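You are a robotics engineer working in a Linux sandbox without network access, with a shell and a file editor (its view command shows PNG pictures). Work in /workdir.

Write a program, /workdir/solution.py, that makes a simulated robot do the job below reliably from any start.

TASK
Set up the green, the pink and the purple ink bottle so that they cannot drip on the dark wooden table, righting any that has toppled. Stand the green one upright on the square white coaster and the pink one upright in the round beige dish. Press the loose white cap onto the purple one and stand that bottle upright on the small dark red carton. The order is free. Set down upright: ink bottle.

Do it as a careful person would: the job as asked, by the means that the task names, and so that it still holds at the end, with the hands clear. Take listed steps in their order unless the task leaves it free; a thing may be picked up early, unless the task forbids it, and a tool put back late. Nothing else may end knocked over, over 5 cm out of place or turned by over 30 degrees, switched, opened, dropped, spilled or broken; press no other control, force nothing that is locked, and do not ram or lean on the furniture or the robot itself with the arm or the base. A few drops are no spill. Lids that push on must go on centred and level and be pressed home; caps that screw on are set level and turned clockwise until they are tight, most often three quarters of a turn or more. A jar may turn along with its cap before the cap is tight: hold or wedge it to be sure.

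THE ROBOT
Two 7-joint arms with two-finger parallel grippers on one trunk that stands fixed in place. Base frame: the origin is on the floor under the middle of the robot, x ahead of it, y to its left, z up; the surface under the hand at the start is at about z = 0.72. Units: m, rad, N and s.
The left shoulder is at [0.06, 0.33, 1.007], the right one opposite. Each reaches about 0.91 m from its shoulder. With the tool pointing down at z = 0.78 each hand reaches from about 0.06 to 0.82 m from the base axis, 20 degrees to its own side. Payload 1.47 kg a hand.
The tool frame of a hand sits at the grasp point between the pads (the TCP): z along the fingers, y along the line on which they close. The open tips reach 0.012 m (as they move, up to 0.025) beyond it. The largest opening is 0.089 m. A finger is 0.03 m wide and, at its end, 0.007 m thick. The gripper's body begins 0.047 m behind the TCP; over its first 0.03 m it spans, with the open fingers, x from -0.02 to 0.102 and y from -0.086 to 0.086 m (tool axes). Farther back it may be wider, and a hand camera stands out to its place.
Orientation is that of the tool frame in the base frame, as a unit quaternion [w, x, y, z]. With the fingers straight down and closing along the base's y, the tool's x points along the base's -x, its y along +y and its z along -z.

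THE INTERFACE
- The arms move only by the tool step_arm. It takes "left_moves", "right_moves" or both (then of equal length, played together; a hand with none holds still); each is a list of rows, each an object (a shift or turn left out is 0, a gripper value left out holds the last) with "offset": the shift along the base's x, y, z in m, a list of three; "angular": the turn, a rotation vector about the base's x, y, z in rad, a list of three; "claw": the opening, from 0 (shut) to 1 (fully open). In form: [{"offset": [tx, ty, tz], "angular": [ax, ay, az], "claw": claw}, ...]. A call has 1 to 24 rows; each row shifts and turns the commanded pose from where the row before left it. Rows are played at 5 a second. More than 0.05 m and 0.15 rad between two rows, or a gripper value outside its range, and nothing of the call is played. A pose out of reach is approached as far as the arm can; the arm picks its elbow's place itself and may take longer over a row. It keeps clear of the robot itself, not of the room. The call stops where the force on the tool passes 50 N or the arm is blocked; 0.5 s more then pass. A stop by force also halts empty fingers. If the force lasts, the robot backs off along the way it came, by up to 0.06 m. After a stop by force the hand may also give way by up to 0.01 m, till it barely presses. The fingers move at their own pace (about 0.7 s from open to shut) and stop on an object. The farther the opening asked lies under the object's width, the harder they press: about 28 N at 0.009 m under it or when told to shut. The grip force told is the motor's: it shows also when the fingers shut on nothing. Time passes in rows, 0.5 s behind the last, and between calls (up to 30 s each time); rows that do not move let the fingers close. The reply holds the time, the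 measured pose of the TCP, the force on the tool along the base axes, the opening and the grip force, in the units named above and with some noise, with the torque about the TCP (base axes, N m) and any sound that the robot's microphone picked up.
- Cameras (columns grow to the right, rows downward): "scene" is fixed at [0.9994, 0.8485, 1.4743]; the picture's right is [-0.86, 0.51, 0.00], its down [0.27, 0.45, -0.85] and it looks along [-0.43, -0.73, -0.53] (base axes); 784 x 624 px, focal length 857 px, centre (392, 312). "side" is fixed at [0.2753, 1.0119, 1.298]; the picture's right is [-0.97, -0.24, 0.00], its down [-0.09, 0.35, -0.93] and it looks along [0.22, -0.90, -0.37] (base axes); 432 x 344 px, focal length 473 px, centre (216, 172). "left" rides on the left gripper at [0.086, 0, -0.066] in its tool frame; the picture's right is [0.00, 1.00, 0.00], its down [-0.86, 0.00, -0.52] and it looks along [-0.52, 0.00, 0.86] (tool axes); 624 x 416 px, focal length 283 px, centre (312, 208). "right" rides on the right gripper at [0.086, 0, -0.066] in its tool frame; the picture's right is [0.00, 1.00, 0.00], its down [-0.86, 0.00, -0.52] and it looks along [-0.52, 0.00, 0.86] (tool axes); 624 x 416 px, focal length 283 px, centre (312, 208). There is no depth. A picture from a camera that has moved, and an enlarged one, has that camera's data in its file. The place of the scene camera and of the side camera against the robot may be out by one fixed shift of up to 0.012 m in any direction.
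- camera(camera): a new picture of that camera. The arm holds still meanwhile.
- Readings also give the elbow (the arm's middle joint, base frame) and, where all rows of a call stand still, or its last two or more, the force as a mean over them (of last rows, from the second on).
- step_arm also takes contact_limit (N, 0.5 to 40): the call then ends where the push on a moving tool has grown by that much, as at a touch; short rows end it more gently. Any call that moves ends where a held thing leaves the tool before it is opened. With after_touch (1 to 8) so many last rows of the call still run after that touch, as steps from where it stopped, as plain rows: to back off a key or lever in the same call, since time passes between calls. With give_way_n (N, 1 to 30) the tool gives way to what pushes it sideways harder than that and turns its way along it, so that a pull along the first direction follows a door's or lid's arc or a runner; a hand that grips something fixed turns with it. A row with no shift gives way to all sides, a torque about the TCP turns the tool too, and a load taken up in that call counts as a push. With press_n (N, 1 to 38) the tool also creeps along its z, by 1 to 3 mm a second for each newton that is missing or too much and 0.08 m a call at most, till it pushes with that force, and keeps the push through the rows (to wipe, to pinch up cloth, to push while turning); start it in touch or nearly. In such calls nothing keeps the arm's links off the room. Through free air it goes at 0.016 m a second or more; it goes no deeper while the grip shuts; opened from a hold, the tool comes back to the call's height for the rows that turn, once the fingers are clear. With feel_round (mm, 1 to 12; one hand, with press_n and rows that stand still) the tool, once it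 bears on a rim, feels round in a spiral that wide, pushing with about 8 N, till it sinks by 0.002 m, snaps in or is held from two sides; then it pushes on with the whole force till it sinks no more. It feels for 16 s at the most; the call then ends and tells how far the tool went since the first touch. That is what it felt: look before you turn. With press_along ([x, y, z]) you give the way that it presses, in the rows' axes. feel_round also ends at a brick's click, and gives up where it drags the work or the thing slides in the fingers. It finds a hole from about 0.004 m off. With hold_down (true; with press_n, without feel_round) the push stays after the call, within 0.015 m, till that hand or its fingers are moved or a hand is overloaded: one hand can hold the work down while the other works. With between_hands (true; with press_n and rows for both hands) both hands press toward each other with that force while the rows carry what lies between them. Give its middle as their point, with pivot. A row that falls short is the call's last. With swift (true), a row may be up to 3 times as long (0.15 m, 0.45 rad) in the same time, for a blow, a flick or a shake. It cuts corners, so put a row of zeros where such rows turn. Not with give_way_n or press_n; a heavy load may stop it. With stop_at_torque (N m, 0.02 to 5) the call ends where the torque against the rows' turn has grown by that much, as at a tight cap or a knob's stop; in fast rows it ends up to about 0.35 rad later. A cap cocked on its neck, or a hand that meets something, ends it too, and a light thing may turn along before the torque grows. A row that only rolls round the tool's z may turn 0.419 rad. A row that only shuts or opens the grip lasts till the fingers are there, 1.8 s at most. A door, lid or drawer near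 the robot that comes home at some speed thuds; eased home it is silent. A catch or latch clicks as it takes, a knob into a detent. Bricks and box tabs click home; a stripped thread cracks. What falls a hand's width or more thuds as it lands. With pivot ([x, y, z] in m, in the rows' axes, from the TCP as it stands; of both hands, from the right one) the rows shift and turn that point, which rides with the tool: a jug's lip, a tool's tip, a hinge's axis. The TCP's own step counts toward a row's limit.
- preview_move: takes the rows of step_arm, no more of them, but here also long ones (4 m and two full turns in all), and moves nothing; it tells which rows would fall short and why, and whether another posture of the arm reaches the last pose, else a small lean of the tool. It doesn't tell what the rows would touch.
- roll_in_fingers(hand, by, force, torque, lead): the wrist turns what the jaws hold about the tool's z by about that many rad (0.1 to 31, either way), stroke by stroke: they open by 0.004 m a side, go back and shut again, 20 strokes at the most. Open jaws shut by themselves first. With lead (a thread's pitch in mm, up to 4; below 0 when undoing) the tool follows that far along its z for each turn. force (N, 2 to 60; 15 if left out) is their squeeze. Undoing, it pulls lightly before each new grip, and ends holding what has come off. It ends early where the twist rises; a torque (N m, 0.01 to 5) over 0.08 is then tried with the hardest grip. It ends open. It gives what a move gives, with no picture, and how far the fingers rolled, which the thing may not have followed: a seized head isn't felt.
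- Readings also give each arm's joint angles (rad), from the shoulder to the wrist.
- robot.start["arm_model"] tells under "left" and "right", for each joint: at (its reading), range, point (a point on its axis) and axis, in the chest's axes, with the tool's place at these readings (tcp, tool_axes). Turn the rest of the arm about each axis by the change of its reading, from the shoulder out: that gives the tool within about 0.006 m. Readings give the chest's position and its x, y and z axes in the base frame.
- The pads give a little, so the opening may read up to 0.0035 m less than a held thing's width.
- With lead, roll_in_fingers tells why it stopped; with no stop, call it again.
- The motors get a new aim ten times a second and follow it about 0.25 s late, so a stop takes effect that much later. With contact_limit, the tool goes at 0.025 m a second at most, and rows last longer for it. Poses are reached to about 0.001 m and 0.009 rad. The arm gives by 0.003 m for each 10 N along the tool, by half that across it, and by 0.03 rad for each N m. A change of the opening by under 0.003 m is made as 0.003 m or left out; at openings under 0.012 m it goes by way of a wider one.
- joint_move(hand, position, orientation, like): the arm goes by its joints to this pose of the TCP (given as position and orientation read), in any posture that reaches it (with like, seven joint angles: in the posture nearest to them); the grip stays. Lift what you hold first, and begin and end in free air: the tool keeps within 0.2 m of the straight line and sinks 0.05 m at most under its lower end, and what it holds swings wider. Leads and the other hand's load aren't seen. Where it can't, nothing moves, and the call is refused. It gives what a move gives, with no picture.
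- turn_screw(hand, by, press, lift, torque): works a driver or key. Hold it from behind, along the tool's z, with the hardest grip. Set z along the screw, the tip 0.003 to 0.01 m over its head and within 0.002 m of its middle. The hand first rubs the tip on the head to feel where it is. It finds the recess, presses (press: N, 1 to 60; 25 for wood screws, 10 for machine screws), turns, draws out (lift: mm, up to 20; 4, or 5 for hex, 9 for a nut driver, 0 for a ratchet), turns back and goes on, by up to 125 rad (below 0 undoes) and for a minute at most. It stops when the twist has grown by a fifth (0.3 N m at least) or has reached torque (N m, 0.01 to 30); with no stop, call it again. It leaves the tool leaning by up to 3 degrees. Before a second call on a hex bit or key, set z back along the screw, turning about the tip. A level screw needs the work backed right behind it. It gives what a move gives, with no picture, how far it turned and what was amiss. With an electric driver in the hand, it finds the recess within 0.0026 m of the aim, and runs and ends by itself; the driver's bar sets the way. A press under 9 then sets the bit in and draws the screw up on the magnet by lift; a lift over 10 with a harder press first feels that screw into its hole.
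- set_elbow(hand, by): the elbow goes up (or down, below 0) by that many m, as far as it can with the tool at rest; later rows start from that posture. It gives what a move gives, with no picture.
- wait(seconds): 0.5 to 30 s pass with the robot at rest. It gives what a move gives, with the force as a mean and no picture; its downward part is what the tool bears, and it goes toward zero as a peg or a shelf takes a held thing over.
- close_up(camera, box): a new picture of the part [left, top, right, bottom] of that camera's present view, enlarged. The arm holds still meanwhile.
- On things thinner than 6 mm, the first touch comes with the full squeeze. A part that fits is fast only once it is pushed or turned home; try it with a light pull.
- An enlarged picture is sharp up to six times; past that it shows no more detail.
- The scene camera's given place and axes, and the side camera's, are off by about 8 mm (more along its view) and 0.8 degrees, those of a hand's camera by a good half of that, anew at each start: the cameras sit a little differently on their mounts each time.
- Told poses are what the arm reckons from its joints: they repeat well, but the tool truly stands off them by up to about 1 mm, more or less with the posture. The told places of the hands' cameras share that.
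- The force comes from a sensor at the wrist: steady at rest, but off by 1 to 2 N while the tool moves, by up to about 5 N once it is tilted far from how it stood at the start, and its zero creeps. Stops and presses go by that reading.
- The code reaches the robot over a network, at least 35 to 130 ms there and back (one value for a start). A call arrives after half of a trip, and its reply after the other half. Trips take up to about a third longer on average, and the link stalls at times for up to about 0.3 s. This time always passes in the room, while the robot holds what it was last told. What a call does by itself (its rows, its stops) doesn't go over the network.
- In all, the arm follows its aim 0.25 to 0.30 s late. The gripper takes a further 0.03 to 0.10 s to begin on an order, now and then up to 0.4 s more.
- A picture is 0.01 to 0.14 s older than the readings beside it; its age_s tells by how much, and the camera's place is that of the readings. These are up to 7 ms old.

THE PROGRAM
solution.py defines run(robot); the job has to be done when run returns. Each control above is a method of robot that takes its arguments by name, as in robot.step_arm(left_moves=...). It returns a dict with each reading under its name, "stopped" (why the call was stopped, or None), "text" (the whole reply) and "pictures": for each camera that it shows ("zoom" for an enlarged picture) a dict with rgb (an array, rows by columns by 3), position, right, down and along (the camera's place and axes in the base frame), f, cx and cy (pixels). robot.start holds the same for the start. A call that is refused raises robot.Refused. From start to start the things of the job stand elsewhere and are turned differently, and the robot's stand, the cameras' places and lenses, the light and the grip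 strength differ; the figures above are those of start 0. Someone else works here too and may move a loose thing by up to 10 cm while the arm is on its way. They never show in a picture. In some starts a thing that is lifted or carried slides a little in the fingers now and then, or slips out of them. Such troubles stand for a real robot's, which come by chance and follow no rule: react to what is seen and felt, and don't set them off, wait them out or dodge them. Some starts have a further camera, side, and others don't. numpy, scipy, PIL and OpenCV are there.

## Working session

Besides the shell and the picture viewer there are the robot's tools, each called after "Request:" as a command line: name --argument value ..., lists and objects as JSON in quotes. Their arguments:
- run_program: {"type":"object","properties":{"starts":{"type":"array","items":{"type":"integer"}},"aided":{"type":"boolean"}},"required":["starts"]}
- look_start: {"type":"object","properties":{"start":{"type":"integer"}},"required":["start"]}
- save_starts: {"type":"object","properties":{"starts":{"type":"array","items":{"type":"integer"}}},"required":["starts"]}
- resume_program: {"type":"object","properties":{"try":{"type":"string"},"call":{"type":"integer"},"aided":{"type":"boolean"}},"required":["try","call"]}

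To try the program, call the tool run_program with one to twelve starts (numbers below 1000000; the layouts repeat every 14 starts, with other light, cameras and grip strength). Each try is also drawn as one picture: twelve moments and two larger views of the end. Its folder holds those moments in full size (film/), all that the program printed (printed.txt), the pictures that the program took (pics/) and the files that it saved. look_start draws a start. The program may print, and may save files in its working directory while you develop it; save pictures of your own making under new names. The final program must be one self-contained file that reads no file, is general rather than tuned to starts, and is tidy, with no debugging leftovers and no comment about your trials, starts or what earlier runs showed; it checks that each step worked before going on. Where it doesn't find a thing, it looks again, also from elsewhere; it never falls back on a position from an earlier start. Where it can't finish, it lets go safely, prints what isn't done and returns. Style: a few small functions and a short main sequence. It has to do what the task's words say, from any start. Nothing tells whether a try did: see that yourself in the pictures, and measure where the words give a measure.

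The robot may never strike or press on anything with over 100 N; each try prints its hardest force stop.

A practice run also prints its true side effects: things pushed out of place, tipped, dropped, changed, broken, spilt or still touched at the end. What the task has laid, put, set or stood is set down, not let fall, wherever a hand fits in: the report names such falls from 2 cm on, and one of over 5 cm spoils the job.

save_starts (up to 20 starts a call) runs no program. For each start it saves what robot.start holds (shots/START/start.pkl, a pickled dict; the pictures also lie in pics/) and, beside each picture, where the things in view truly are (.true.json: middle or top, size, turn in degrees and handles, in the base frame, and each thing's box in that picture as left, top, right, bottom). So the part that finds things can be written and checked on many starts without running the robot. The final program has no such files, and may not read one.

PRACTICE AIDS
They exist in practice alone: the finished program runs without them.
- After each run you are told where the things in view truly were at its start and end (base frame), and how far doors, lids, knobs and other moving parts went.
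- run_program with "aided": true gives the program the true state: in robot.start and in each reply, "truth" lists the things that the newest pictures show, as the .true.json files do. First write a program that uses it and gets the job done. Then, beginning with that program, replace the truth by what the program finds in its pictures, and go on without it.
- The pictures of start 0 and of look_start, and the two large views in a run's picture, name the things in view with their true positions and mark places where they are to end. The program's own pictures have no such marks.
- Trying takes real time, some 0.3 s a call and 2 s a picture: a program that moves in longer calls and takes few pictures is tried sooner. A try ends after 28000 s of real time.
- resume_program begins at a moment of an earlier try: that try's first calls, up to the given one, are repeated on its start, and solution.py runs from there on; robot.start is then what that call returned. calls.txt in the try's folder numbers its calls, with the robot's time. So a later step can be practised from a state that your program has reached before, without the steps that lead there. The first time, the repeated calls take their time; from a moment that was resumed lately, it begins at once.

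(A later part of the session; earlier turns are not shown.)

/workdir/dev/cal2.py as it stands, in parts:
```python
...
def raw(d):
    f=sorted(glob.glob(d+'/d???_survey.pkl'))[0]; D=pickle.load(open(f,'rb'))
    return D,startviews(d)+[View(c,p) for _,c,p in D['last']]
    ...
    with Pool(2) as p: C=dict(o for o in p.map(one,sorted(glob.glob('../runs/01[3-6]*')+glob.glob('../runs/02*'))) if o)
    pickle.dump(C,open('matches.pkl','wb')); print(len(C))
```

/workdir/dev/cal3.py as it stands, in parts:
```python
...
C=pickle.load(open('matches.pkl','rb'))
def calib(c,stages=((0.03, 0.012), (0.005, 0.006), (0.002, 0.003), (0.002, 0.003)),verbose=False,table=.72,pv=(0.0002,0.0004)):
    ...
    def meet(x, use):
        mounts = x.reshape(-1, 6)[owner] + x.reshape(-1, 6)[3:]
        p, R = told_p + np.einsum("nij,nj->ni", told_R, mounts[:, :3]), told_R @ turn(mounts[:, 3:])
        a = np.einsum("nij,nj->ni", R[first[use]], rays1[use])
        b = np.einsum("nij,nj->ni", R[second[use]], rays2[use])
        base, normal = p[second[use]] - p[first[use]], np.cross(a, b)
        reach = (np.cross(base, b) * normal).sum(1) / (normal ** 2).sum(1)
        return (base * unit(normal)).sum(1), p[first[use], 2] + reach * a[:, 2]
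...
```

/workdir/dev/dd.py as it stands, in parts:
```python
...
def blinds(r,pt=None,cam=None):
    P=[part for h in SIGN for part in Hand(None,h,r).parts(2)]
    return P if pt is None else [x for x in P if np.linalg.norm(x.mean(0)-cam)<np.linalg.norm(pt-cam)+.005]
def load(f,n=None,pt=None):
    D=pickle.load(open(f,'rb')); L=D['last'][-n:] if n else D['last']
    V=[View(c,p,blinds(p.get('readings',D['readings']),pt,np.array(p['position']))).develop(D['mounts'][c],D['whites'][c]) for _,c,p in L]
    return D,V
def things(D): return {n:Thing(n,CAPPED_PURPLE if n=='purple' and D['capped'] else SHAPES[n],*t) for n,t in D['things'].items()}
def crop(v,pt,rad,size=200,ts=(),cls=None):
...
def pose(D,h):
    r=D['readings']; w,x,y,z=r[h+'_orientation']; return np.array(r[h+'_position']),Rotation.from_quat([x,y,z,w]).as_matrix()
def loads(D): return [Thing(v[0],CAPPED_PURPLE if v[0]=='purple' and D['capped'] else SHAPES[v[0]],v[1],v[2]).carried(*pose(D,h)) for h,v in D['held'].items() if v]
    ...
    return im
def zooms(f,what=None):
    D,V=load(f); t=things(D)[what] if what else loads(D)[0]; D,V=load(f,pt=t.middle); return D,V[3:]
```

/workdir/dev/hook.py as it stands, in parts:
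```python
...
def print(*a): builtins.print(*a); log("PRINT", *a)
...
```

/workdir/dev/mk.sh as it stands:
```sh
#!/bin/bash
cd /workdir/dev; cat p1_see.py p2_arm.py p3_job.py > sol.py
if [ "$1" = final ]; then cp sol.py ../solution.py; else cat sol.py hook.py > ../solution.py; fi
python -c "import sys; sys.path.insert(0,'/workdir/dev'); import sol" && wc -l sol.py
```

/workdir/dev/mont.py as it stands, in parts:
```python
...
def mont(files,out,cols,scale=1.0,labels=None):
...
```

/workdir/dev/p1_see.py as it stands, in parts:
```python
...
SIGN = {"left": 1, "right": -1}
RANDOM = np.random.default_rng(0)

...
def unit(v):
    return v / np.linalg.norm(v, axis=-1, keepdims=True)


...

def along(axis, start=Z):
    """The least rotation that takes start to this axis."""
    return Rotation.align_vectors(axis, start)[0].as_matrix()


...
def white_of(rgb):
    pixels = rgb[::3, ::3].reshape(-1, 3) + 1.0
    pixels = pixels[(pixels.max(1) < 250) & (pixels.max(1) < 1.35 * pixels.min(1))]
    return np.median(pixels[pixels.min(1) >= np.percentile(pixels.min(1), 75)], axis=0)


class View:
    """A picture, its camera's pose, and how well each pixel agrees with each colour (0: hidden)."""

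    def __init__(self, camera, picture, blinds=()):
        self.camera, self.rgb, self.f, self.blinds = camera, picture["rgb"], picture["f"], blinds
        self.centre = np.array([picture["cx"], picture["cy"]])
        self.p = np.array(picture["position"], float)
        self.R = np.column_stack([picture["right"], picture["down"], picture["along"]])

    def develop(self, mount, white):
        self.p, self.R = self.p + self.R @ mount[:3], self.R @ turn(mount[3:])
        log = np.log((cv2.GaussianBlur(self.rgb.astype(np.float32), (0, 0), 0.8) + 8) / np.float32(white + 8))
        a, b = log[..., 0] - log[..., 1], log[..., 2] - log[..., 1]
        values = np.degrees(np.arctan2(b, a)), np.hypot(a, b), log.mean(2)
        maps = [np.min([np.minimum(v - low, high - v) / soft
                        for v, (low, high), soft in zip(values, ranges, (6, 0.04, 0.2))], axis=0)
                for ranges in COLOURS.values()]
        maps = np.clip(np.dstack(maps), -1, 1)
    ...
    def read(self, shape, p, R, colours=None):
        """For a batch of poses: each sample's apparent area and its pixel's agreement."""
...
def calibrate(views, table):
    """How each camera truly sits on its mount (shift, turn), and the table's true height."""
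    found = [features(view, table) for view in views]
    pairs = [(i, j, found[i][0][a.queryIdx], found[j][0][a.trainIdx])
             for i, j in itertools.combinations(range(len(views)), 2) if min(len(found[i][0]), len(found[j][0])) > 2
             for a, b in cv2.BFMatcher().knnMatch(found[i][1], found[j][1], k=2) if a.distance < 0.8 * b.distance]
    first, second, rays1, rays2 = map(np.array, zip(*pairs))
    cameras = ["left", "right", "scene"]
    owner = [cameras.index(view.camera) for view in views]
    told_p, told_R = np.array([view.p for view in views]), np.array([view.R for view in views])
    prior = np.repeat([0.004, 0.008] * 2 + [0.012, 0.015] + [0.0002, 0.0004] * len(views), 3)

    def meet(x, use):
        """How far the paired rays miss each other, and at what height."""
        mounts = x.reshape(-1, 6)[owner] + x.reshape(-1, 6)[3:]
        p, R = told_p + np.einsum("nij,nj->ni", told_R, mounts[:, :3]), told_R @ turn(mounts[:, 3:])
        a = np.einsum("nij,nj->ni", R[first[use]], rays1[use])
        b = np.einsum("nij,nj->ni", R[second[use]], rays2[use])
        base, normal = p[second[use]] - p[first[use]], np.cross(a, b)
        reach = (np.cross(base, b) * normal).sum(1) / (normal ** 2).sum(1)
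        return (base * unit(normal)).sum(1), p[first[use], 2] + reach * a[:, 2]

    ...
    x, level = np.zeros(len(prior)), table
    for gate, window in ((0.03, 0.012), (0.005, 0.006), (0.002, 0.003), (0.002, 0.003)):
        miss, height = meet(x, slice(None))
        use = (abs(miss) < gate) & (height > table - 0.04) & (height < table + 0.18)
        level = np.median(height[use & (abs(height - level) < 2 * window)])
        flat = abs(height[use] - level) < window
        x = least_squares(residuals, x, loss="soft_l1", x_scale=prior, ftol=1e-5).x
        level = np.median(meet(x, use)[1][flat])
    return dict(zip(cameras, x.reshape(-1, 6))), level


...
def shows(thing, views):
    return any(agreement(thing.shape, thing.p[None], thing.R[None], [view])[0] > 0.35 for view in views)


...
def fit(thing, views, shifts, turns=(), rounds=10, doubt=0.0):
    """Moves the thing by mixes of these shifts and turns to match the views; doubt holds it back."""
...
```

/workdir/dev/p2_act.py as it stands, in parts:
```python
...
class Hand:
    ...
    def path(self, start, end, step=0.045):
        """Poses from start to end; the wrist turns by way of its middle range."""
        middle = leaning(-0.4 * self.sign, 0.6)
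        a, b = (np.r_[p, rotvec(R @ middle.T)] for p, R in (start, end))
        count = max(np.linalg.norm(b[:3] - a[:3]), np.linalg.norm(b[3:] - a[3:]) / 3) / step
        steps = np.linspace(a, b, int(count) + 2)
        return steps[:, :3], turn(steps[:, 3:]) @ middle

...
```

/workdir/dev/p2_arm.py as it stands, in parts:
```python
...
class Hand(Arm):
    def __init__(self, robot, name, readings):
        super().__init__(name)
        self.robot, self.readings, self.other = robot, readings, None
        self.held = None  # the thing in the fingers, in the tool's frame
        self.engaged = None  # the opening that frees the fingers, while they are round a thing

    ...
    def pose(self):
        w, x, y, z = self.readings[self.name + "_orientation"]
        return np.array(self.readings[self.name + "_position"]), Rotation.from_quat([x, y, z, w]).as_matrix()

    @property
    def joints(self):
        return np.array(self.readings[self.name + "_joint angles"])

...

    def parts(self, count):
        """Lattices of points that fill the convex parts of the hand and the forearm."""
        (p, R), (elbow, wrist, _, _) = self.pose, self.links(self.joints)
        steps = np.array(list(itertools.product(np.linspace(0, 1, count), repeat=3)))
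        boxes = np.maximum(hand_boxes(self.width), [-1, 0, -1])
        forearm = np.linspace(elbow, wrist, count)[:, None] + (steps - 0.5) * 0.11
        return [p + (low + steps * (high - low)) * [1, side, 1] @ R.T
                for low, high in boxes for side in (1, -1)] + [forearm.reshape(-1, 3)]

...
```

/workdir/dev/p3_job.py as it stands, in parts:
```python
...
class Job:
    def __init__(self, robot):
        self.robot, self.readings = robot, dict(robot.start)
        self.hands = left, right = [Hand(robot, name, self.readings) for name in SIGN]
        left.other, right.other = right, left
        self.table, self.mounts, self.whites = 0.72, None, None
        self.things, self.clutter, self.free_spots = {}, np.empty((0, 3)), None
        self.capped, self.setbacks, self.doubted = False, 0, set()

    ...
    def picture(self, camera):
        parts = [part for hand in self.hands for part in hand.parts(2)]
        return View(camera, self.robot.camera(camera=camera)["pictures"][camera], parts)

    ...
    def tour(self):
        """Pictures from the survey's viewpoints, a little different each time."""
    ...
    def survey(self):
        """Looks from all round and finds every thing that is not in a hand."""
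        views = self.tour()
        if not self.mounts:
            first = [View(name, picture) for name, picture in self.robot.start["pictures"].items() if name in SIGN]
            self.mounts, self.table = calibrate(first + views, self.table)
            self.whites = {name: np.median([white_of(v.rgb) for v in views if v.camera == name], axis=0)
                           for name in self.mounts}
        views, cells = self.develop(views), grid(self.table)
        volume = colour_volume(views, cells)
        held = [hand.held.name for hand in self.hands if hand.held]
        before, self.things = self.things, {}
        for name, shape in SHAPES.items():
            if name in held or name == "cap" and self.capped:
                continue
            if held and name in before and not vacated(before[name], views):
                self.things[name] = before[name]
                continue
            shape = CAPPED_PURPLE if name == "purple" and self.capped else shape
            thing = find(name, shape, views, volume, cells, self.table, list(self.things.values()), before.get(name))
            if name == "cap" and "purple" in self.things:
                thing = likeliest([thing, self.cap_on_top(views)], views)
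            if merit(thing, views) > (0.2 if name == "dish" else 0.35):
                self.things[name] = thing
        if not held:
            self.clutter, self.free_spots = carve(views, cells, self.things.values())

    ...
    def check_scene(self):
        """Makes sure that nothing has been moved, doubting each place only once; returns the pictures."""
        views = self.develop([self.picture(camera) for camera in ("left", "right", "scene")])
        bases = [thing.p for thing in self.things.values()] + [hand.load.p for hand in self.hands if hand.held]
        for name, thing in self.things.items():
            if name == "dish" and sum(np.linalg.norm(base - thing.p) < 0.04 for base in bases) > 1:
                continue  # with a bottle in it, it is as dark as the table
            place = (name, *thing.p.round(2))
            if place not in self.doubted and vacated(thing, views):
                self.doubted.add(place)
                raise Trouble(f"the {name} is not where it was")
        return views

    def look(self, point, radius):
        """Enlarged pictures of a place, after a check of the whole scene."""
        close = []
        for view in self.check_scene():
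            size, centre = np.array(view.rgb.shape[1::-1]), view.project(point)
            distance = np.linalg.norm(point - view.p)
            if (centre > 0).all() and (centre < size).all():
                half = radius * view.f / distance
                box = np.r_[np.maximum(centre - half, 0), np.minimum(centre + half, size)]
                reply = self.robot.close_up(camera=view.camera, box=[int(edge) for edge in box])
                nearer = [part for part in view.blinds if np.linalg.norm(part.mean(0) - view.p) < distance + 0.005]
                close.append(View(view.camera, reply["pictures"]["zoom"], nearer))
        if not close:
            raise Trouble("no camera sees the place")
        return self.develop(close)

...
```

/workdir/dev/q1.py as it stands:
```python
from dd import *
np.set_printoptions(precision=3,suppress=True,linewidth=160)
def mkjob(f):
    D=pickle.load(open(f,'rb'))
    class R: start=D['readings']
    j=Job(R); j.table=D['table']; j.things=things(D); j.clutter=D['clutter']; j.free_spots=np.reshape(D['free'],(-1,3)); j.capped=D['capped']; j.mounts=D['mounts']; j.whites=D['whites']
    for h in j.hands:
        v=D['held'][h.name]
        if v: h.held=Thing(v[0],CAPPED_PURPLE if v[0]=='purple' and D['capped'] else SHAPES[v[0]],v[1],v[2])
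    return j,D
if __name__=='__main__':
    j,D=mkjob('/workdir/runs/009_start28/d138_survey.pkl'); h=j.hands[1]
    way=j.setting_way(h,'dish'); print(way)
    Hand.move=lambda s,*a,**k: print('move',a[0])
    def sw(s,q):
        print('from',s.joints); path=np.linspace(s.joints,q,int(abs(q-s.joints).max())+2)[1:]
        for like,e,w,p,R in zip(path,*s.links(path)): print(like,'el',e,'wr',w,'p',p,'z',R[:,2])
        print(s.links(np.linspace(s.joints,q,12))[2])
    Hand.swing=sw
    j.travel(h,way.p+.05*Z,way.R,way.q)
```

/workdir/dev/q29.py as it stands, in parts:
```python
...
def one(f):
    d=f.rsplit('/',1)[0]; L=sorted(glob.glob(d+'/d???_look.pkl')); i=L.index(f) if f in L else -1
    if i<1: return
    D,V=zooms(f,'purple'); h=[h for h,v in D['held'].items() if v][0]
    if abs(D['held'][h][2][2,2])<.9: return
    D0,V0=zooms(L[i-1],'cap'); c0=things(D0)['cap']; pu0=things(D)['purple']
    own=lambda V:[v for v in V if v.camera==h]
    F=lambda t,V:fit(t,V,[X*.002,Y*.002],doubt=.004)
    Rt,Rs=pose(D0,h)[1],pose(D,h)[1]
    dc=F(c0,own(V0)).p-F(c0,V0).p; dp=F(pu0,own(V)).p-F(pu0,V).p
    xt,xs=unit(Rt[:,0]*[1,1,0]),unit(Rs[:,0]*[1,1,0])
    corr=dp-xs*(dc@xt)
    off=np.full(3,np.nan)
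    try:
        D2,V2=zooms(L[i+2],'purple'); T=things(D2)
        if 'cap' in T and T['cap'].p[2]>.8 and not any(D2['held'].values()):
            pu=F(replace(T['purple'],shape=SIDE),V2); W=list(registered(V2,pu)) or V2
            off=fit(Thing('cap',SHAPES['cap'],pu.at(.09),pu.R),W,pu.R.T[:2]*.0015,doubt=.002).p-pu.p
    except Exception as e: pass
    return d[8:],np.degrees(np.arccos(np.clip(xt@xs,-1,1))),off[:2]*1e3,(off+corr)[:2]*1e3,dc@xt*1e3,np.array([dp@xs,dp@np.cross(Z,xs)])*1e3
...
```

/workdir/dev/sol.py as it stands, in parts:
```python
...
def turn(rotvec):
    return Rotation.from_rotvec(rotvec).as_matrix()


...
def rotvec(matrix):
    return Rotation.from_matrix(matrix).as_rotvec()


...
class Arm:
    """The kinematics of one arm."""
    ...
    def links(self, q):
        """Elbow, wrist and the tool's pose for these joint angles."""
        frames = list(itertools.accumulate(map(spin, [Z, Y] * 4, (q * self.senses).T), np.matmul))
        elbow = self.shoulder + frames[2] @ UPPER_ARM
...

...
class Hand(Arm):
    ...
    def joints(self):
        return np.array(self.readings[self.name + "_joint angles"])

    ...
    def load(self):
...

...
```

```bash
cd /workdir/dev && sed -n '186,200p' ../runs/021_start236/log.txt | cut -c1-150; sed -n '205,223p' ../runs/021_start228/log.txt | grep -v "^ *[0-9.]*     " | cut -c1-150; ls ../runs/021_start236/d3[45]*; cat > q33.py <<'E'
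from q1 import *
import glob
ims=[]
for f in sorted(glob.glob('../runs/021_start236/d3[45]*_look.pkl')):
    D,V=zooms(f); L=loads(D)[0]
    ims+=[crop(v,L.middle-.01*Z,.09,300,[L]) for v in V]; print(f,[v.camera for v in V])
mont(ims,'m0.png',3)
E
python q33.py
```

```text
 308.4 taking purple right cost 2.3 a20 h75 hd29/29 gap30/29
 308.4   #298 joint r 0 [0.4527, -0.2151, 0.9952] F [0.0, -0.3, -0.2] w 0.0428 q [-0.1, -0.5, 0.2, 2.6, 0.6, 0.7, -0.8] dq 0.02 el [-0.04, -0.31, 1.29
 320.4   #299 joint r 0 [0.455, -0.139, 0.9604] F [0.1, -0.4, 0.2] w 0.0432 q [0.2, -0.3, 0.2, 2.5, 0.2, 0.6, -0.2] dq 0.00 el [0.02, -0.33, 1.3]  
 321.9   #300 step_ r 1 [0.4548, -0.1394, 0.9604] F [0.2, 0.1, -0.1] w 0.0488 q [0.2, -0.3, 0.2, 2.5, 0.2, 0.6, -0.2]  el [0.01, -0.33, 1.3]  
 323.1   #304 step_ r 3 [0.4551, -0.1397, 0.8668] F [0.0, 0.1, -0.2] w 0.0488 q [0.2, -0.1, 0.2, 2.6, 0.2, 0.3, -0.2]  el [0.07, -0.32, 1.3]  
 328.0 refit purple p[0.478, -0.1262, 0.7201] a[0.0, 0.0, 1.0] 
 328.0   #311 step_ r 1 [0.4598, -0.1365, 0.8539] F [0.0, -0.2, 0.0] w 0.0488 q [0.2, -0.1, 0.2, 2.6, 0.1, 0.3, -0.2]  el [0.09, -0.31, 1.3]  
 330.0   #312 step_ r 2 [0.4765, -0.1279, 0.8014] F [0.1, -0.2, -0.3] w 0.0492 q [0.3, 0.2, 0.2, 2.6, 0.1, 0.1, -0.1]  el [0.15, -0.3, 1.29]  
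 332.9   #313 step_ r 2 [0.4754, -0.1278, 0.8017] F [-0.1, -0.2, -0.2] w 0.0488 q [0.3, 0.2, 0.2, 2.6, 0.0, 0.1, -0.1]  el [0.15, -0.3, 1.29]  
 333.9   #314 step_ r 2 [0.4754, -0.1278, 0.8016] F [0.0, -0.2, 0.0] w 0.0488 q [0.3, 0.2, 0.2, 2.6, 0.0, 0.1, -0.1]  el [0.15, -0.3, 1.29]  
 335.0   #315 step_ r 2 [0.4767, -0.1272, 0.8015] F [0.0, 0.0, 0.0] w 0.0488 q [0.3, 0.2, 0.2, 2.6, 0.0, 0.1, -0.1]  el [0.15, -0.3, 1.29]  
 336.0   #319 step_ r 1 [0.4768, -0.1272, 0.8017] F [0.2, -0.1, 0.2] w 0.028 q [0.3, 0.2, 0.2, 2.6, 0.0, 0.1, -0.1]  el [0.15, -0.3, 1.29]  
 337.9 SET_DOWN
 337.9   #320 step_ r 1 [0.4767, -0.1269, 0.8256] F [0.2, 0.2, -0.2] w 0.0272 q [0.2, 0.1, 0.2, 2.6, 0.1, 0.1, -0.2]  el [0.13, -0.3, 1.3]  
 346.2   #324 joint r 0 [0.5045, -0.1165, 0.8582] F [0.3, -0.4, -0.7] w 0.0272 q [-0.3, 0.1, 0.7, 2.4, 0.0, 0.3, -0.1] dq 0.04 el [0.14, -0.32, 1.29] 
 347.5   #351 joint l 0 [0.739, 0.09, 0.8849] F [-0.5, 0.6, -1.0] w 0.0277 q [0.3, 0.7, 0.1, 1.3, -0.3, 0.8, 0.7] dq 0.02 el [0.29, 0.26, 1.19]  
 349.1   #355 joint l 0 [0.7884, 0.1248, 0.8854] F [-1.1, -0.5, 0.6] w 0.0271 q [0.3, 0.9, 0.0, 1.0, -0.2, 0.9, 0.7] dq 0.00 el [0.31, 0.25, 1.14]  
 350.7 vacated? carton True [[0.12, 0.45], [0.3, 0.22], [0.3, 0.25]]
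 350.7 PRINT Looking again: the carton is not where it was
 350.7 BACK_OFF
 350.7   #359 step_ l 2 [0.7894, 0.1256, 0.9254] F [-0.3, 0.3, -0.5] w 0.0271 q [0.3, 0.9, 0.0, 0.9, -0.2, 1.0, 0.7]  el [0.31, 0.25, 1.15]  
 353.0   #361 step_ r 1 [0.4503, -0.2905, 1.0302] F [3.4, 1.3, 0.3] w 0.0205 q [-0.5, -0.8, 0.3, 2.7, 1.2, 0.8, -1.5]  el [-0.08, -0.24, 1.25]  
 355.1   #362 joint r 0 [0.5374, -0.2859, 1.0153] F [3.0, 1.1, 0.9] w 0.0205 q [-1.0, -0.3, 0.7, 2.3, 1.1, 1.1, -1.8] dq 0.05 el [0.06, -0.27, 1.3]  
 356.6   #363 joint r 0 [0.6247, -0.2821, 0.9998] F [3.4, 1.5, 0.6] w 0.0205 q [-0.6, 0.2, 0.4, 1.9, 0.9, 1.1, -1.9] dq 0.00 el [0.17, -0.38, 1.28]  
 358.0   #365 joint r 0 [0.5364, -0.286, 1.0149] F [3.0, 1.8, 0.3] w 0.0205 q [-0.8, -0.2, 0.5, 2.3, 1.1, 1.0, -1.8] dq 0.06 el [0.06, -0.29, 1.3]  
 359.5   #366 joint r 0 [0.4499, -0.2898, 1.0296] F [3.4, 1.3, 0.3] w 0.0205 q [-0.5, -0.8, 0.3, 2.7, 1.2, 0.8, -1.5] dq 0.05 el [-0.08, -0.24, 1.25] 
 361.0 vacated? carton True [[0.23, 0.46], [0.25, 0.45], [0.33, 0.18], [0.34, 0.3]]
 361.0 SURVEY table 0.7201 undone ['purple']
 361.0 SET_DOWN
../runs/021_start236/d351_look.pkl
../runs/021_start236/d357_look.pkl
../runs/021_start236/d351_look.pkl ['right', 'scene']
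../runs/021_start236/d357_look.pkl ['right', 'scene']
```

View /workdir/dev/m0.png

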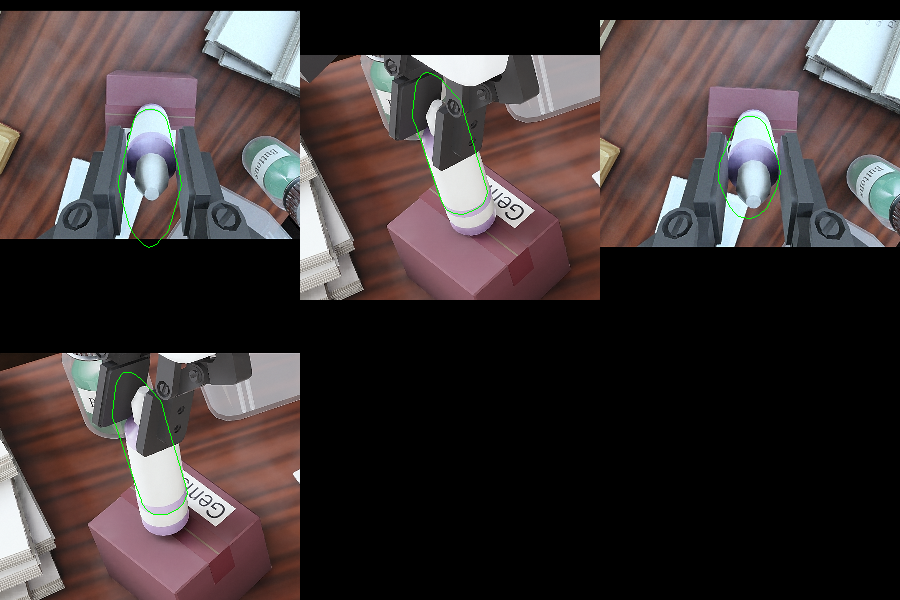

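```bash
cd /workdir/dev && cat > cal6.py <<'E'
from cal3 import *
import sys,glob
from multiprocessing import Pool
def one(k):
    c=C[k]; D=pickle.load(open(sorted(glob.glob(k+'/d???_survey.pkl'))[0],'rb'))
    if 'readings' not in D['last'][0][2]: return ''
    x,level=calib(c); M=x.reshape(-1,6); owner=[["left","right","scene"].index(n) for n in c['cams']]; pvmax=abs(M[3:,3:]).max()*1e3
    mounts=M[owner]+M[3:]; p=c['p']+np.einsum('nij,nj->ni',c['R'],mounts[:,:3]); R=c['R']@turn(mounts[:,3:])
    f,s,r1,r2,_=c['pairs']
    def ground(i,r,p,R):
        a=np.einsum('nij,nj->ni',R[i],r); return p[i]+a*((.72-p[i][:,2])/a[:,2])[:,None]
    A,B=ground(f,r1,p,R),ground(s,r2,p,R); ok=(np.linalg.norm(A-B,axis=1)<.004)&(f>1)
    f,s,r1,r2=f[ok],s[ok],r1[ok],r2[ok]
    J=np.zeros((11,6,14))
    for i,(_,cam,pic) in enumerate(D['last'][:8],2):
        arm=Arm(cam); q=np.array(pic['readings'][cam+'_joint angles']); _,_,tp,tR=arm.links(np.r_[[q],q+1e-4*np.eye(7)])
        for j in range(7):
            w=rotvec(tR[j+1]@tR[0].T)*1e4; v=(tp[j+1]-tp[0])*1e4+np.cross(w,c['p'][i]-tp[0])
            J[i,:,j+7*(cam=='right')]=np.r_[v@c['R'][i],w@c['R'][i]]
    o='%s pv %.1f'%(k[8:],pvmax)
    for pv,jo in (((1e-6,1e-6),1e-6),((.0002,.0004),1e-6),((1e-6,1e-6),.003)):
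        prior = np.r_[np.repeat([0.004, 0.008] * 2 + [0.012, 0.015] + list(pv) * len(owner), 3),np.full(14,jo)]
        def res(x):
            M=x[:-14].reshape(-1,6); m=M[owner]+M[3:]+J@x[-14:]; p=c['p']+np.einsum('nij,nj->ni',c['R'],m[:,:3]); R=c['R']@turn(m[:,3:])
            return np.r_[(ground(f,r1,p,R)-ground(s,r2,p,R))[:,:2].ravel()/.001,x/prior]
        r=least_squares(res,prior*0,loss='soft_l1',x_scale=prior,ftol=1e-4); o+=' %4.0f'%r.cost
    return o+' '+str(np.round(r.x[:12]*1e3).astype(int).tolist()+np.round(r.x[-14:]*1e3).astype(int).tolist()).replace(', ',',')+'\n'
with Pool(2) as p:
    for o in p.imap(one,[k for k in C if '/02' in k]): print(o,end='')
E
OMP_NUM_THREADS=1 timeout 550 python cal6.py
```

```text
020_start214 pv 1.7 1130 1099 1095 [1,0,12,4,6,9,6,-3,-4,0,6,-2,0,1,0,0,0,0,0,2,-2,-1,2,-1,1,0]
020_start215 pv 1.4 1023  957  946 [-1,-5,0,-2,6,1,-2,-1,-4,-7,-3,6,0,0,-1,3,1,-1,0,0,-3,-1,3,0,0,1]
020_start216 pv 2.4 1397 1057 1124 [-4,-2,3,-4,-3,-3,1,1,-12,8,-7,-4,5,-7,-2,5,1,1,1,1,-6,-3,8,2,-2,0]
020_start217 pv 4.7 1601 1254 1206 [2,0,5,-2,-1,7,1,-2,-4,-4,-5,-9,1,-2,-1,2,-1,-1,-1,-1,0,-2,-1,3,4,-1]
020_start218 pv 2.3 1474 1175 1173 [3,-1,3,3,-1,2,4,0,6,-2,-2,-4,-3,-1,2,0,0,2,0,3,2,0,-2,1,0,0]
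020_start219 pv 1.9  720  517  502 [5,1,6,-1,-8,4,-2,4,-1,-7,-3,0,1,0,0,-2,-1,-1,-1,0,-1,0,1,0,0,0]
020_start221 pv 1.1  663  637  636 [0,1,-6,-2,-1,-2,0,0,0,-4,-3,-2,-2,-2,0,2,1,0,0,3,1,0,-1,-1,0,0]
020_start222 pv 1.3 1505 1419 1425 [4,-3,-6,-1,0,7,2,2,5,6,-5,-9,-1,2,2,-1,-1,0,0,-1,-1,0,0,0,0,0]
020_start223 pv 2.6 1153  896  881 [-2,1,5,8,-4,-1,0,-3,3,2,8,9,4,4,0,-4,-1,2,0,-1,0,0,-2,0,1,0]
020_start224 pv 3.7 1609  983  968 [0,-2,11,-4,0,3,-1,0,4,1,-1,-1,3,0,-1,2,0,1,0,0,-1,0,-1,1,0,0]
020_start225 pv 3.9 1349  909  886 [1,-5,1,-3,5,7,1,0,0,3,-3,0,-1,2,1,1,0,-1,0,1,-2,-2,0,1,-3,0]
020_start226 pv 1.1  853  817  814 [-1,1,8,-1,10,-2,-2,0,4,-7,-6,-5,1,-1,0,2,1,0,1,0,-3,-1,3,-1,0,0]
021_start227 pv 1.6 1133 1089 1098 [2,-3,8,1,2,-5,3,3,-3,-2,7,4,-3,2,2,-2,0,1,1,2,1,0,-1,-1,0,0]
021_start228 pv 1.0 1292 1226 1236 [-2,-1,0,-3,3,0,1,0,5,5,2,-4,-2,1,0,-1,-1,0,0,0,0,0,0,1,-1,0]
021_start229 pv 8.8 4019  964  863 [6,4,12,1,6,-5,2,-4,-3,4,-2,-2,2,2,-6,-1,-1,7,1,5,-1,-2,-1,1,1,0]
021_start230 pv 4.1 1475 1059 1052 [-2,4,0,5,1,-7,-1,2,0,-2,1,0,-2,3,2,-4,-3,2,1,0,2,1,0,3,2,0]
021_start231 pv 0.7 1332 1285 1285 [-1,0,3,-9,5,9,-1,1,-3,-4,-1,-6,0,-1,0,1,-1,0,0,-1,1,2,0,1,0,-1]
021_start232 pv 1.0 1341 1132 1135 [-2,2,-3,-3,0,1,4,-2,12,-5,-3,2,4,-1,-2,1,0,0,0,1,-3,-1,3,-1,1,1]
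021_start233 pv 0.7  894  859  859 [0,2,7,4,3,3,-2,-1,0,5,10,3,2,1,0,-1,1,0,0,-1,0,0,0,0,0,0]
021_start235 pv 1.2  887  833  840 [4,2,6,5,-2,1,2,-1,0,0,-4,-10,-1,-1,-1,1,0,1,-1,1,1,0,0,1,0,0]
021_start236 pv 2.1 1129 1040 1032 [-3,1,-2,-13,0,1,0,0,3,-1,-5,-4,-1,2,1,-1,0,0,0,-1,-1,0,0,2,0,0]
021_start237 pv 0.8 1000  886  888 [-2,3,2,-2,-4,-8,4,4,-4,-1,-7,1,0,-2,-1,0,0,1,1,3,-2,0,1,-1,1,0]
021_start238 pv 1.2 1198 1081 1085 [2,-1,4,-7,2,3,4,3,0,-8,7,-7,0,-1,0,0,0,0,0,1,-3,-3,3,0,0,-1]
021_start239 pv 2.3 1319 1225 1247 [-1,-4,1,0,-9,0,1,-1,4,-7,6,-10,0,-2,-1,3,-1,0,0,5,-2,-1,1,-1,1,-1]
```

```bash
cd /workdir/dev && cat ed.py && cat > e34.py <<'E'
from ed import *
def rep(f,a,b):
    s=open(f).read(); assert s.count(a)==1,(f,a,s.count(a)); open(f,'w').write(s.replace(a,b))
P1,P2,P3='p1_see.py','p2_arm.py','p3_job.py'
rep(P1,'''    def __init__(self, camera, picture, blinds=()):
''','''    def __init__(self, camera, picture, blinds, hands):
''')
rep(P1,'''picture["along"]])

    def develop(self, mount, white):
        self.p, self.R = self.p + self.R @ mount[:3], self.R @ turn(mount[3:])
''','''picture["along"]])
        self.sway = next((hand.sway(self.p, self.R) for hand in hands if hand.name == camera), np.zeros((6, 7)))

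    def true_pose(self, errors):
        """The camera's pose, given the errors of its mount (shift, turn) and of its arm's joints."""
        return nudged(self.p, self.R, errors[:6] + self.sway @ errors[6:])

    def develop(self, errors, white):
        self.p, self.R = self.true_pose(errors)
''')
rep(P1,'''def along(axis, start=Z):''','''def nudged(p, R, by):
    """A pose, shifted and turned in its own axes."""
    return p + R @ by[:3], R @ turn(by[3:])


def along(axis, start=Z):''')
rep(P1,'''"""How each camera truly sits on its mount (shift, turn), and the table's true height."""''','''"""The errors of each camera's mount and joints, and the table's true height."""''')
rep(P1,'''    cameras = ["left", "right", "scene"]
    owner = [cameras.index(view.camera) for view in views]
    told_p, told_R = np.array([view.p for view in views]), np.array([view.R for view in views])
    prior = np.repeat([0.004, 0.008] * 2 + [0.012, 0.015] + [0.0002, 0.0004] * len(views), 3)
''','''    prior = np.repeat([[0.004, 0.008, 0.002]] * 2 + [[0.012, 0.015, 0.002]], [3, 3, 7], axis=1).ravel()

    def errors(x):
        return dict(zip(CAMERAS, x.reshape(3, -1)))
''')
rep(P1,'''        mounts = x.reshape(-1, 6)[owner] + x.reshape(-1, 6)[3:]
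        p, R = told_p + np.einsum("nij,nj->ni", told_R, mounts[:, :3]), told_R @ turn(mounts[:, 3:])
''','''        p, R = map(np.array, zip(*(view.true_pose(errors(x)[view.camera]) for view in views)))
''')
rep(P1,'''return dict(zip(cameras, x.reshape(-1, 6))), level''','''return errors(x), level''')
rep(P1,'''RANDOM = np''','''CAMERAS = ("left", "right", "scene")
RANDOM = np''')
rep(P2,'''        self.held = None  # the thing in''','''        self.joint_errors = np.zeros(7)
        self.held = None  # the thing in''')
rep(P2,'''        return np.array(self.readings[self.name + "_position"]), Rotation.from_quat([x, y, z, w]).as_matrix()
''','''        p, R = np.array(self.readings[self.name + "_position"]), Rotation.from_quat([x, y, z, w]).as_matrix()
        return nudged(p, R, self.sway(p, R) @ self.joint_errors)
''')
rep(P2,'''    def parts(self, count):''','''    def sway(self, p, R):
        """How a frame that rides on the hand shifts and turns, in its own axes, with each joint."""
        _, _, ps, Rs = self.links(self.joints + 1e-4 * np.eye(8, 7))
        turns = rotvec(Rs[:7] @ Rs[7].T)
        return np.c_[(ps[:7] - ps[7] + np.cross(turns, p - ps[7])) @ R, turns @ R].T / 1e-4

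    def parts(self, count):''')
rep(P3,'''["pictures"][camera], parts)''','''["pictures"][camera], parts, self.hands)''')
rep(P3,'''["pictures"]["zoom"], nearer))''','''["pictures"]["zoom"], nearer, self.hands))''')
rep(P3,'''        views = self.tour()
        if not self.mounts:
            first = [View(name, picture) for name, picture in self.robot.start["pictures"].items() if name in SIGN]
            self.mounts, self.table = calibrate(first + views, self.table)
            self.whites = {name: np.median([white_of(v.rgb) for v in views if v.camera == name], axis=0)
                           for name in self.mounts}
''','''        first = [self.picture(name) for name in SIGN if not self.mounts]
        views = self.tour()
        if first:
            self.mounts, self.table = calibrate(first + views, self.table)
            self.whites = {name: np.median([white_of(v.rgb) for v in views if v.camera == name], axis=0)
                           for name in CAMERAS}
            for hand in self.hands:
                hand.joint_errors = self.mounts[hand.name][6:]
''')
rep(P3,'''for camera in ("left", "right", "scene")])''','''for camera in CAMERAS])''')
E
python e34.py && ./mk.sh >/dev/null && python - <<'E'
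import re
s=open('/workdir/dev/dd.py').read()
s=s.replace('''    V=[View(c,p,blinds(p.get('readings',D['readings']),pt,np.array(p['position']))).develop(D['mounts'][c],D['whites'][c]) for _,c,p in L]''','''    M=mounts or D['mounts']; M={c:np.r_[m,np.zeros(13-len(m))] for c,m in M.items()}
    V=[View(c,p,blinds(p.get('readings',D['readings']),pt,np.array(p['position'])),[Hand(None,h,p.get('readings',D['readings'])) for h in SIGN]).develop(M[c],D['whites'][c]) for _,c,p in L]''')
s=s.replace('def load(f,n=None,pt=None):','def load(f,n=None,pt=None,mounts=None):')
s=s.replace("def zooms(f,what=None):","def zooms(f,what=None,mounts=None):").replace("D,V=load(f,pt=t.middle); return","D,V=load(f,pt=t.middle,mounts=mounts); return")
s=s.replace("D,V=load(f); t=things(D)[what]","D=pickle.load(open(f,'rb')); t=things(D)[what]")
s=s.replace('''r=D['readings']; w,x,y,z=r[h+'_orientation']; return np.array(r[h+'_position']),Rotation.from_quat([x,y,z,w]).as_matrix()''','''H=Hand(None,h,D['readings']); m=D['mounts'][h]; H.joint_errors=m[6:] if len(m)>6 else np.zeros(7); return H.pose''')
open('/workdir/dev/dd.py','w').write(s)
s=open('/workdir/dev/q1.py').read()
s=s.replace("        v=D['held'][h.name]\n","        v=D['held'][h.name]; m=D['mounts'][h.name]; h.joint_errors=m[6:] if len(m)>6 else np.zeros(7)\n")
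open('/workdir/dev/q1.py','w').write(s)
E
cat > cal7.py <<'E'
from q1 import *
import glob,sys
from multiprocessing import Pool
C=pickle.load(open('matches.pkl','rb'))
def calib(k,jo,pin):
    c=C[k]; D=pickle.load(open(sorted(glob.glob(k+'/d???_survey.pkl'))[0],'rb')); table=.72
    views=[View(cam,p,(),[Hand(None,h,p['readings']) for h in SIGN]) for _,cam,p in D['last']]
    first,second,rays1,rays2,_=c['pairs']; ok=first>1; first,second,rays1,rays2=first[ok]-2,second[ok]-2,rays1[ok],rays2[ok]
    prior = np.repeat([[0.004, 0.008, jo]] * 2 + [[0.012, 0.015, 0.002]], [3, 3, 7], axis=1).ravel()
    def errors(x): return dict(zip(CAMERAS, x.reshape(3, -1)))
    def meet(x, use):
        p, R = map(np.array, zip(*(view.true_pose(errors(x)[view.camera]) for view in views)))
        a = np.einsum("nij,nj->ni", R[first[use]], rays1[use]); b = np.einsum("nij,nj->ni", R[second[use]], rays2[use])
        base, normal = p[second[use]] - p[first[use]], np.cross(a, b)
        reach = (np.cross(base, b) * normal).sum(1) / (normal ** 2).sum(1)
        return (base * unit(normal)).sum(1), p[first[use], 2] + reach * a[:, 2]
    H=[(cam,Hand(None,cam,p['readings'])) for _,cam,p in D['last'][:8]]; S=[(cam,h.sway(*h.pose)[:3]) for cam,h in H]
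    def tool(x): return np.concatenate([s@errors(x)[cam][6:] for cam,s in S])
    def residuals(x):
        miss, height = meet(x, use)
        return np.r_[miss * 4 / gate, x / prior, np.full(4, (height[flat].mean() - table) / 0.001),tool(x)/pin]
    x, level = np.zeros(len(prior)), table
    for gate, window in ((0.03, 0.012), (0.005, 0.006), (0.002, 0.003), (0.002, 0.003)):
        miss, height = meet(x, slice(None))
        use = (abs(miss) < gate) & (height > table - 0.04) & (height < table + 0.18)
        level = np.median(height[use & (abs(height - level) < 2 * window)])
        flat = abs(height[use] - level) < window
        x = least_squares(residuals, x, loss="soft_l1", x_scale=prior, ftol=1e-5).x
        level = np.median(meet(x, use)[1][flat])
    return errors(x),level,np.linalg.norm(tool(x).reshape(-1,3),axis=1).max()*1e3
def score(k,M):
    L=sorted(glob.glob(k+'/d???_look.pkl')); E=[]; own=[]
    for f in L[:4]:
        D=pickle.load(open(f,'rb')); h=[h for h,v in D['held'].items() if v]
        what='purple' if h and D['held'][h[0]][0]=='cap' else 'cap' if not h and f==L[0] and 'cap' in D['things'] else None
        if not what or what not in D['things']: continue
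        D,V=zooms(f,what,M); t=things(D)[what]; t=fit(t,V,[X*.002,Y*.002],doubt=.002)
        if what=='cap':
            true=np.array([[x,y] for x in (.53,.58) for y in (-.02,.03,.08)]); e=np.linalg.norm(true-t.p[:2],axis=1).min()
            if e<.01: own.append(e*1e3)
        for v in V:
            s=fit(t,[v],v.R.T[:2]*.003,doubt=.002)
            if shows(s,[v]): E.append(np.linalg.norm(s.p-t.p)*1e3)
    return np.sqrt(np.mean(np.square(E))) if E else np.nan,own[0] if own else np.nan
def one(k):
    o=[*score(k,None),0]
    for jo,pin in ((.002,1),(.003,.0005)):
        M,level,tool=calib(k,jo,pin); o+=[*score(k,M),tool]
    return k,o
if __name__=='__main__':
    np.set_printoptions(precision=1); A=[]
    with Pool(2) as p:
        for k,o in p.imap(one,[k for k in C if '/02' in k]): print(k[8:],np.array(o),flush=True); A.append(o)
    np.set_printoptions(precision=2); print(np.sqrt(np.nanmean(np.square(A),0)))
E
OMP_NUM_THREADS=1 timeout 570 python cal7.py
```

```text
def sub(f,a,b,n=1):
    s=open(f).read(); assert s.count(a)==n,(f,a,s.count(a)); open(f,'w').write(s.replace(a,b))
def between(f,a,b,new):
    s=open(f).read(); i=s.index(a); j=s.index(b,i); open(f,'w').write(s[:i]+new+s[j:])
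020_start214 [0.6 0.4 0.  0.4 0.2 0.8 0.4 0.4 0.4]
020_start215 [0.7 1.  0.  2.7 1.  1.6 2.7 1.2 1.3]
020_start216 [0.6 1.2 0.  0.8 3.9 4.2 0.6 2.5 2.7]
020_start217 [1.6 2.2 0.  0.9 1.2 2.2 0.6 1.  1.7]
020_start218 [0.7 1.6 0.  1.9 0.9 2.9 1.4 1.4 1.8]
020_start219 [0.5 1.3 0.  0.8 0.4 1.8 0.8 0.4 1. ]
020_start221 [0.5 1.1 0.  0.4 1.8 1.9 0.4 1.  0.8]
020_start222 [0.6 0.6 0.  0.8 1.5 1.8 0.6 1.  1. ]
020_start223 [0.6 0.1 0.  0.4 1.2 2.1 0.3 1.  1.6]
020_start224 [0.6 0.8 0.  0.5 0.5 1.7 0.5 0.7 1.6]
020_start225 [0.6 1.  0.  1.7 1.3 2.2 1.5 0.7 1.5]
020_start226 [0.1 0.2 0.  0.1 3.2 2.4 0.  1.7 1.2]
021_start227 [0.6 0.4 0.  0.5 0.5 0.8 0.6 0.1 0.6]
021_start228 [2.  0.7 0.  2.1 1.2 1.4 2.  1.1 0.8]
021_start229 [4.3 3.3 0.  1.  1.5 3.2 1.  0.9 2.4]
021_start230 [0.7 0.6 0.  0.6 0.7 2.2 0.6 0.4 1.3]
021_start231 [0.5 1.  0.  0.9 0.5 0.7 0.8 0.8 0.5]
021_start232 [2.9 0.5 0.  1.6 1.  1.  2.  0.8 0.6]
021_start233 [0.4 0.7 0.  1.3 0.5 1.7 1.3 0.6 1. ]
021_start235 [0.5 1.2 0.  0.3 1.  1.  0.2 0.9 0.5]
021_start236 [0.6 0.9 0.  0.5 0.9 1.1 0.4 0.4 0.7]
021_start237 [0.9 1.1 0.  1.2 1.8 1.3 1.2 1.5 0.9]
021_start238 [0.4 0.7 0.  0.5 1.5 1.8 0.5 0.6 0.9]
021_start239 [0.3 0.9 0.  0.4 1.3 2.7 0.5 0.4 1.4]
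[1.29 1.17 0.   1.13 1.49 2.03 1.07 1.04 1.31]
```

Request:
save_starts --starts '[214,215,216,217,218,219,221,222,223,224,225,226,227,228,229,230,231,232,233,237]'

```text
shots/214: start.pkl, pics/000_scene.true.json, pics/000_right.true.json, pics/000_left.true.json, pics/000_side.true.json
shots/215: start.pkl, pics/000_scene.true.json, pics/000_right.true.json, pics/000_left.true.json, pics/000_side.true.json
shots/216: start.pkl, pics/000_scene.true.json, pics/000_right.true.json, pics/000_left.true.json, pics/000_side.true.json
shots/217: start.pkl, pics/000_scene.true.json, pics/000_right.true.json, pics/000_left.true.json, pics/000_side.true.json
shots/218: start.pkl, pics/000_scene.true.json, pics/000_right.true.json, pics/000_left.true.json, pics/000_side.true.json
shots/219: start.pkl, pics/000_scene.true.json, pics/000_right.true.json, pics/000_left.true.json, pics/000_side.true.json
shots/221: start.pkl, pics/000_scene.true.json, pics/000_right.true.json, pics/000_left.true.json, pics/000_side.true.json
shots/222: start.pkl, pics/000_scene.true.json, pics/000_right.true.json, pics/000_left.true.json, pics/000_side.true.json
shots/223: start.pkl, pics/000_scene.true.json, pics/000_right.true.json, pics/000_left.true.json, pics/000_side.true.json
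shots/224: start.pkl, pics/000_scene.true.json, pics/000_right.true.json, pics/000_left.true.json, pics/000_side.true.json
shots/225: start.pkl, pics/000_scene.true.json, pics/000_right.true.json, pics/000_left.true.json, pics/000_side.true.json
shots/226: start.pkl, pics/000_scene.true.json, pics/000_right.true.json, pics/000_left.true.json, pics/000_side.true.json
shots/227: start.pkl, pics/000_scene.true.json, pics/000_right.true.json, pics/000_left.true.json, pics/000_side.true.json
shots/228: start.pkl, pics/000_scene.true.json, pics/000_right.true.json, pics/000_left.true.json, pics/000_side.true.json
shots/229: start.pkl, pics/000_scene.true.json, pics/000_right.true.json, pics/000_left.true.json, pics/000_side.true.json
shots/230: start.pkl, pics/000_scene.true.json, pics/000_right.true.json, pics/000_left.true.json, pics/000_side.true.json
shots/231: start.pkl, pics/000_scene.true.json, pics/000_right.true.json, pics/000_left.true.json, pics/000_side.true.json
shots/232: start.pkl, pics/000_scene.true.json, pics/000_right.true.json, pics/000_left.true.json, pics/000_side.true.json
shots/233: start.pkl, pics/000_scene.true.json, pics/000_right.true.json, pics/000_left.true.json, pics/000_side.true.json
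shots/237: start.pkl, pics/000_scene.true.json, pics/000_right.true.json, pics/000_left.true.json, pics/000_side.true.json
```

```bash
cd /workdir/dev && python - <<'E'
s=open('cal7.py').read()
s=s.replace('''    first,second,rays1,rays2,_=c['pairs']; ok=first>1; first,second,rays1,rays2=first[ok]-2,second[ok]-2,rays1[ok],rays2[ok]
''','''    first,second,rays1,rays2,_=c['pairs']; st=pickle.load(open('../shots/%s/start.pkl'%k.split('start')[1],'rb'))
    views=[View(h,st['pictures'][h],(),[Hand(None,h,st)]) for h in SIGN]+views; assert np.allclose(views[0].p,c['p'][0],atol=3e-4)
''')
s=s.replace("[k for k in C if '/02' in k]","[k for k in C if '/02' in k and os.path.exists('../shots/'+k.split('start')[1])]").replace('import glob,sys','import glob,sys,os')
s=s.replace("t=fit(t,V,[X*.002,Y*.002],doubt=.002)","t=fit(fit(t,V,[X*.002,Y*.002]),V,[X*.001,Y*.001])")
s=s.replace("s=fit(t,[v],v.R.T[:2]*.003,doubt=.002)","s=fit(t,[v],v.R.T[:2]*.002,doubt=.002)")
s=s.replace("((.002,1),(.003,.0005))","((.002,.001),(.003,.0003),(.001,.0005))")
open('cal7.py','w').write(s)
E
OMP_NUM_THREADS=1 timeout 570 python cal7.py
```

```text
020_start214 [0.6 0.4 0.  0.7 0.7 1.2 0.6 0.7 0.9 0.6 0.8 1. ]
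020_start215 [0.5 1.1 0.  0.4 0.7 1.2 0.5 0.8 1.  0.6 0.8 1. ]
020_start216 [0.5 1.2 0.  0.7 0.7 2.  0.5 0.5 1.9 0.7 0.5 1.9]
020_start217 [1.6 2.2 0.  1.2 1.7 1.7 1.3 1.8 1.7 1.1 1.8 1.7]
020_start218 [0.7 1.6 0.  0.8 1.5 3.  0.8 1.6 2.4 0.9 1.5 2.6]
020_start219 [0.5 1.3 0.  0.8 0.3 1.4 0.7 0.4 1.  0.7 0.3 1.2]
020_start221 [0.5 1.  0.  0.7 0.7 1.1 0.7 0.6 0.6 0.6 0.6 0.7]
020_start222 [0.6 0.6 0.  0.7 0.7 1.2 0.7 0.9 0.9 0.6 0.8 1. ]
020_start223 [0.4 0.  0.  0.5 1.3 2.4 0.3 0.3 1.6 0.3 0.5 1.8]
020_start224 [0.6 0.8 0.  0.8 0.8 1.8 0.9 0.7 1.6 0.8 0.8 1.7]
020_start225 [0.6 1.  0.  0.6 1.8 2.4 0.6 1.8 1.8 0.6 1.8 2.1]
020_start226 [0.1 0.2 0.  0.  1.  1.4 0.  0.7 1.2 0.  0.8 1.2]
021_start227 [0.5 0.4 0.  0.7 0.9 1.5 0.6 0.5 0.9 0.6 0.5 1.1]
021_start228 [2.  0.7 0.  1.8 1.2 1.  1.9 1.2 0.7 1.8 1.2 0.8]
021_start229 [4.2 3.3 0.  1.7 1.  3.4 1.7 0.3 3.  1.8 0.7 3.3]
021_start230 [0.7 0.6 0.  0.8 1.2 2.4 0.8 0.6 1.5 0.8 0.9 1.9]
021_start231 [0.5 0.9 0.  1.6 0.8 1.2 1.6 1.  0.8 1.6 0.9 1. ]
021_start232 [2.1 0.4 0.  2.1 0.9 0.8 1.9 0.6 0.6 2.  0.7 0.6]
021_start233 [0.4 0.7 0.  0.6 0.6 1.3 0.5 0.8 0.9 0.5 0.7 1.1]
021_start237 [1.  1.  0.  0.7 0.6 0.7 0.8 0.9 0.4 0.8 0.8 0.5]
[1.3  1.21 0.   1.02 1.03 1.81 1.01 0.94 1.43 1.01 0.95 1.57]
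```

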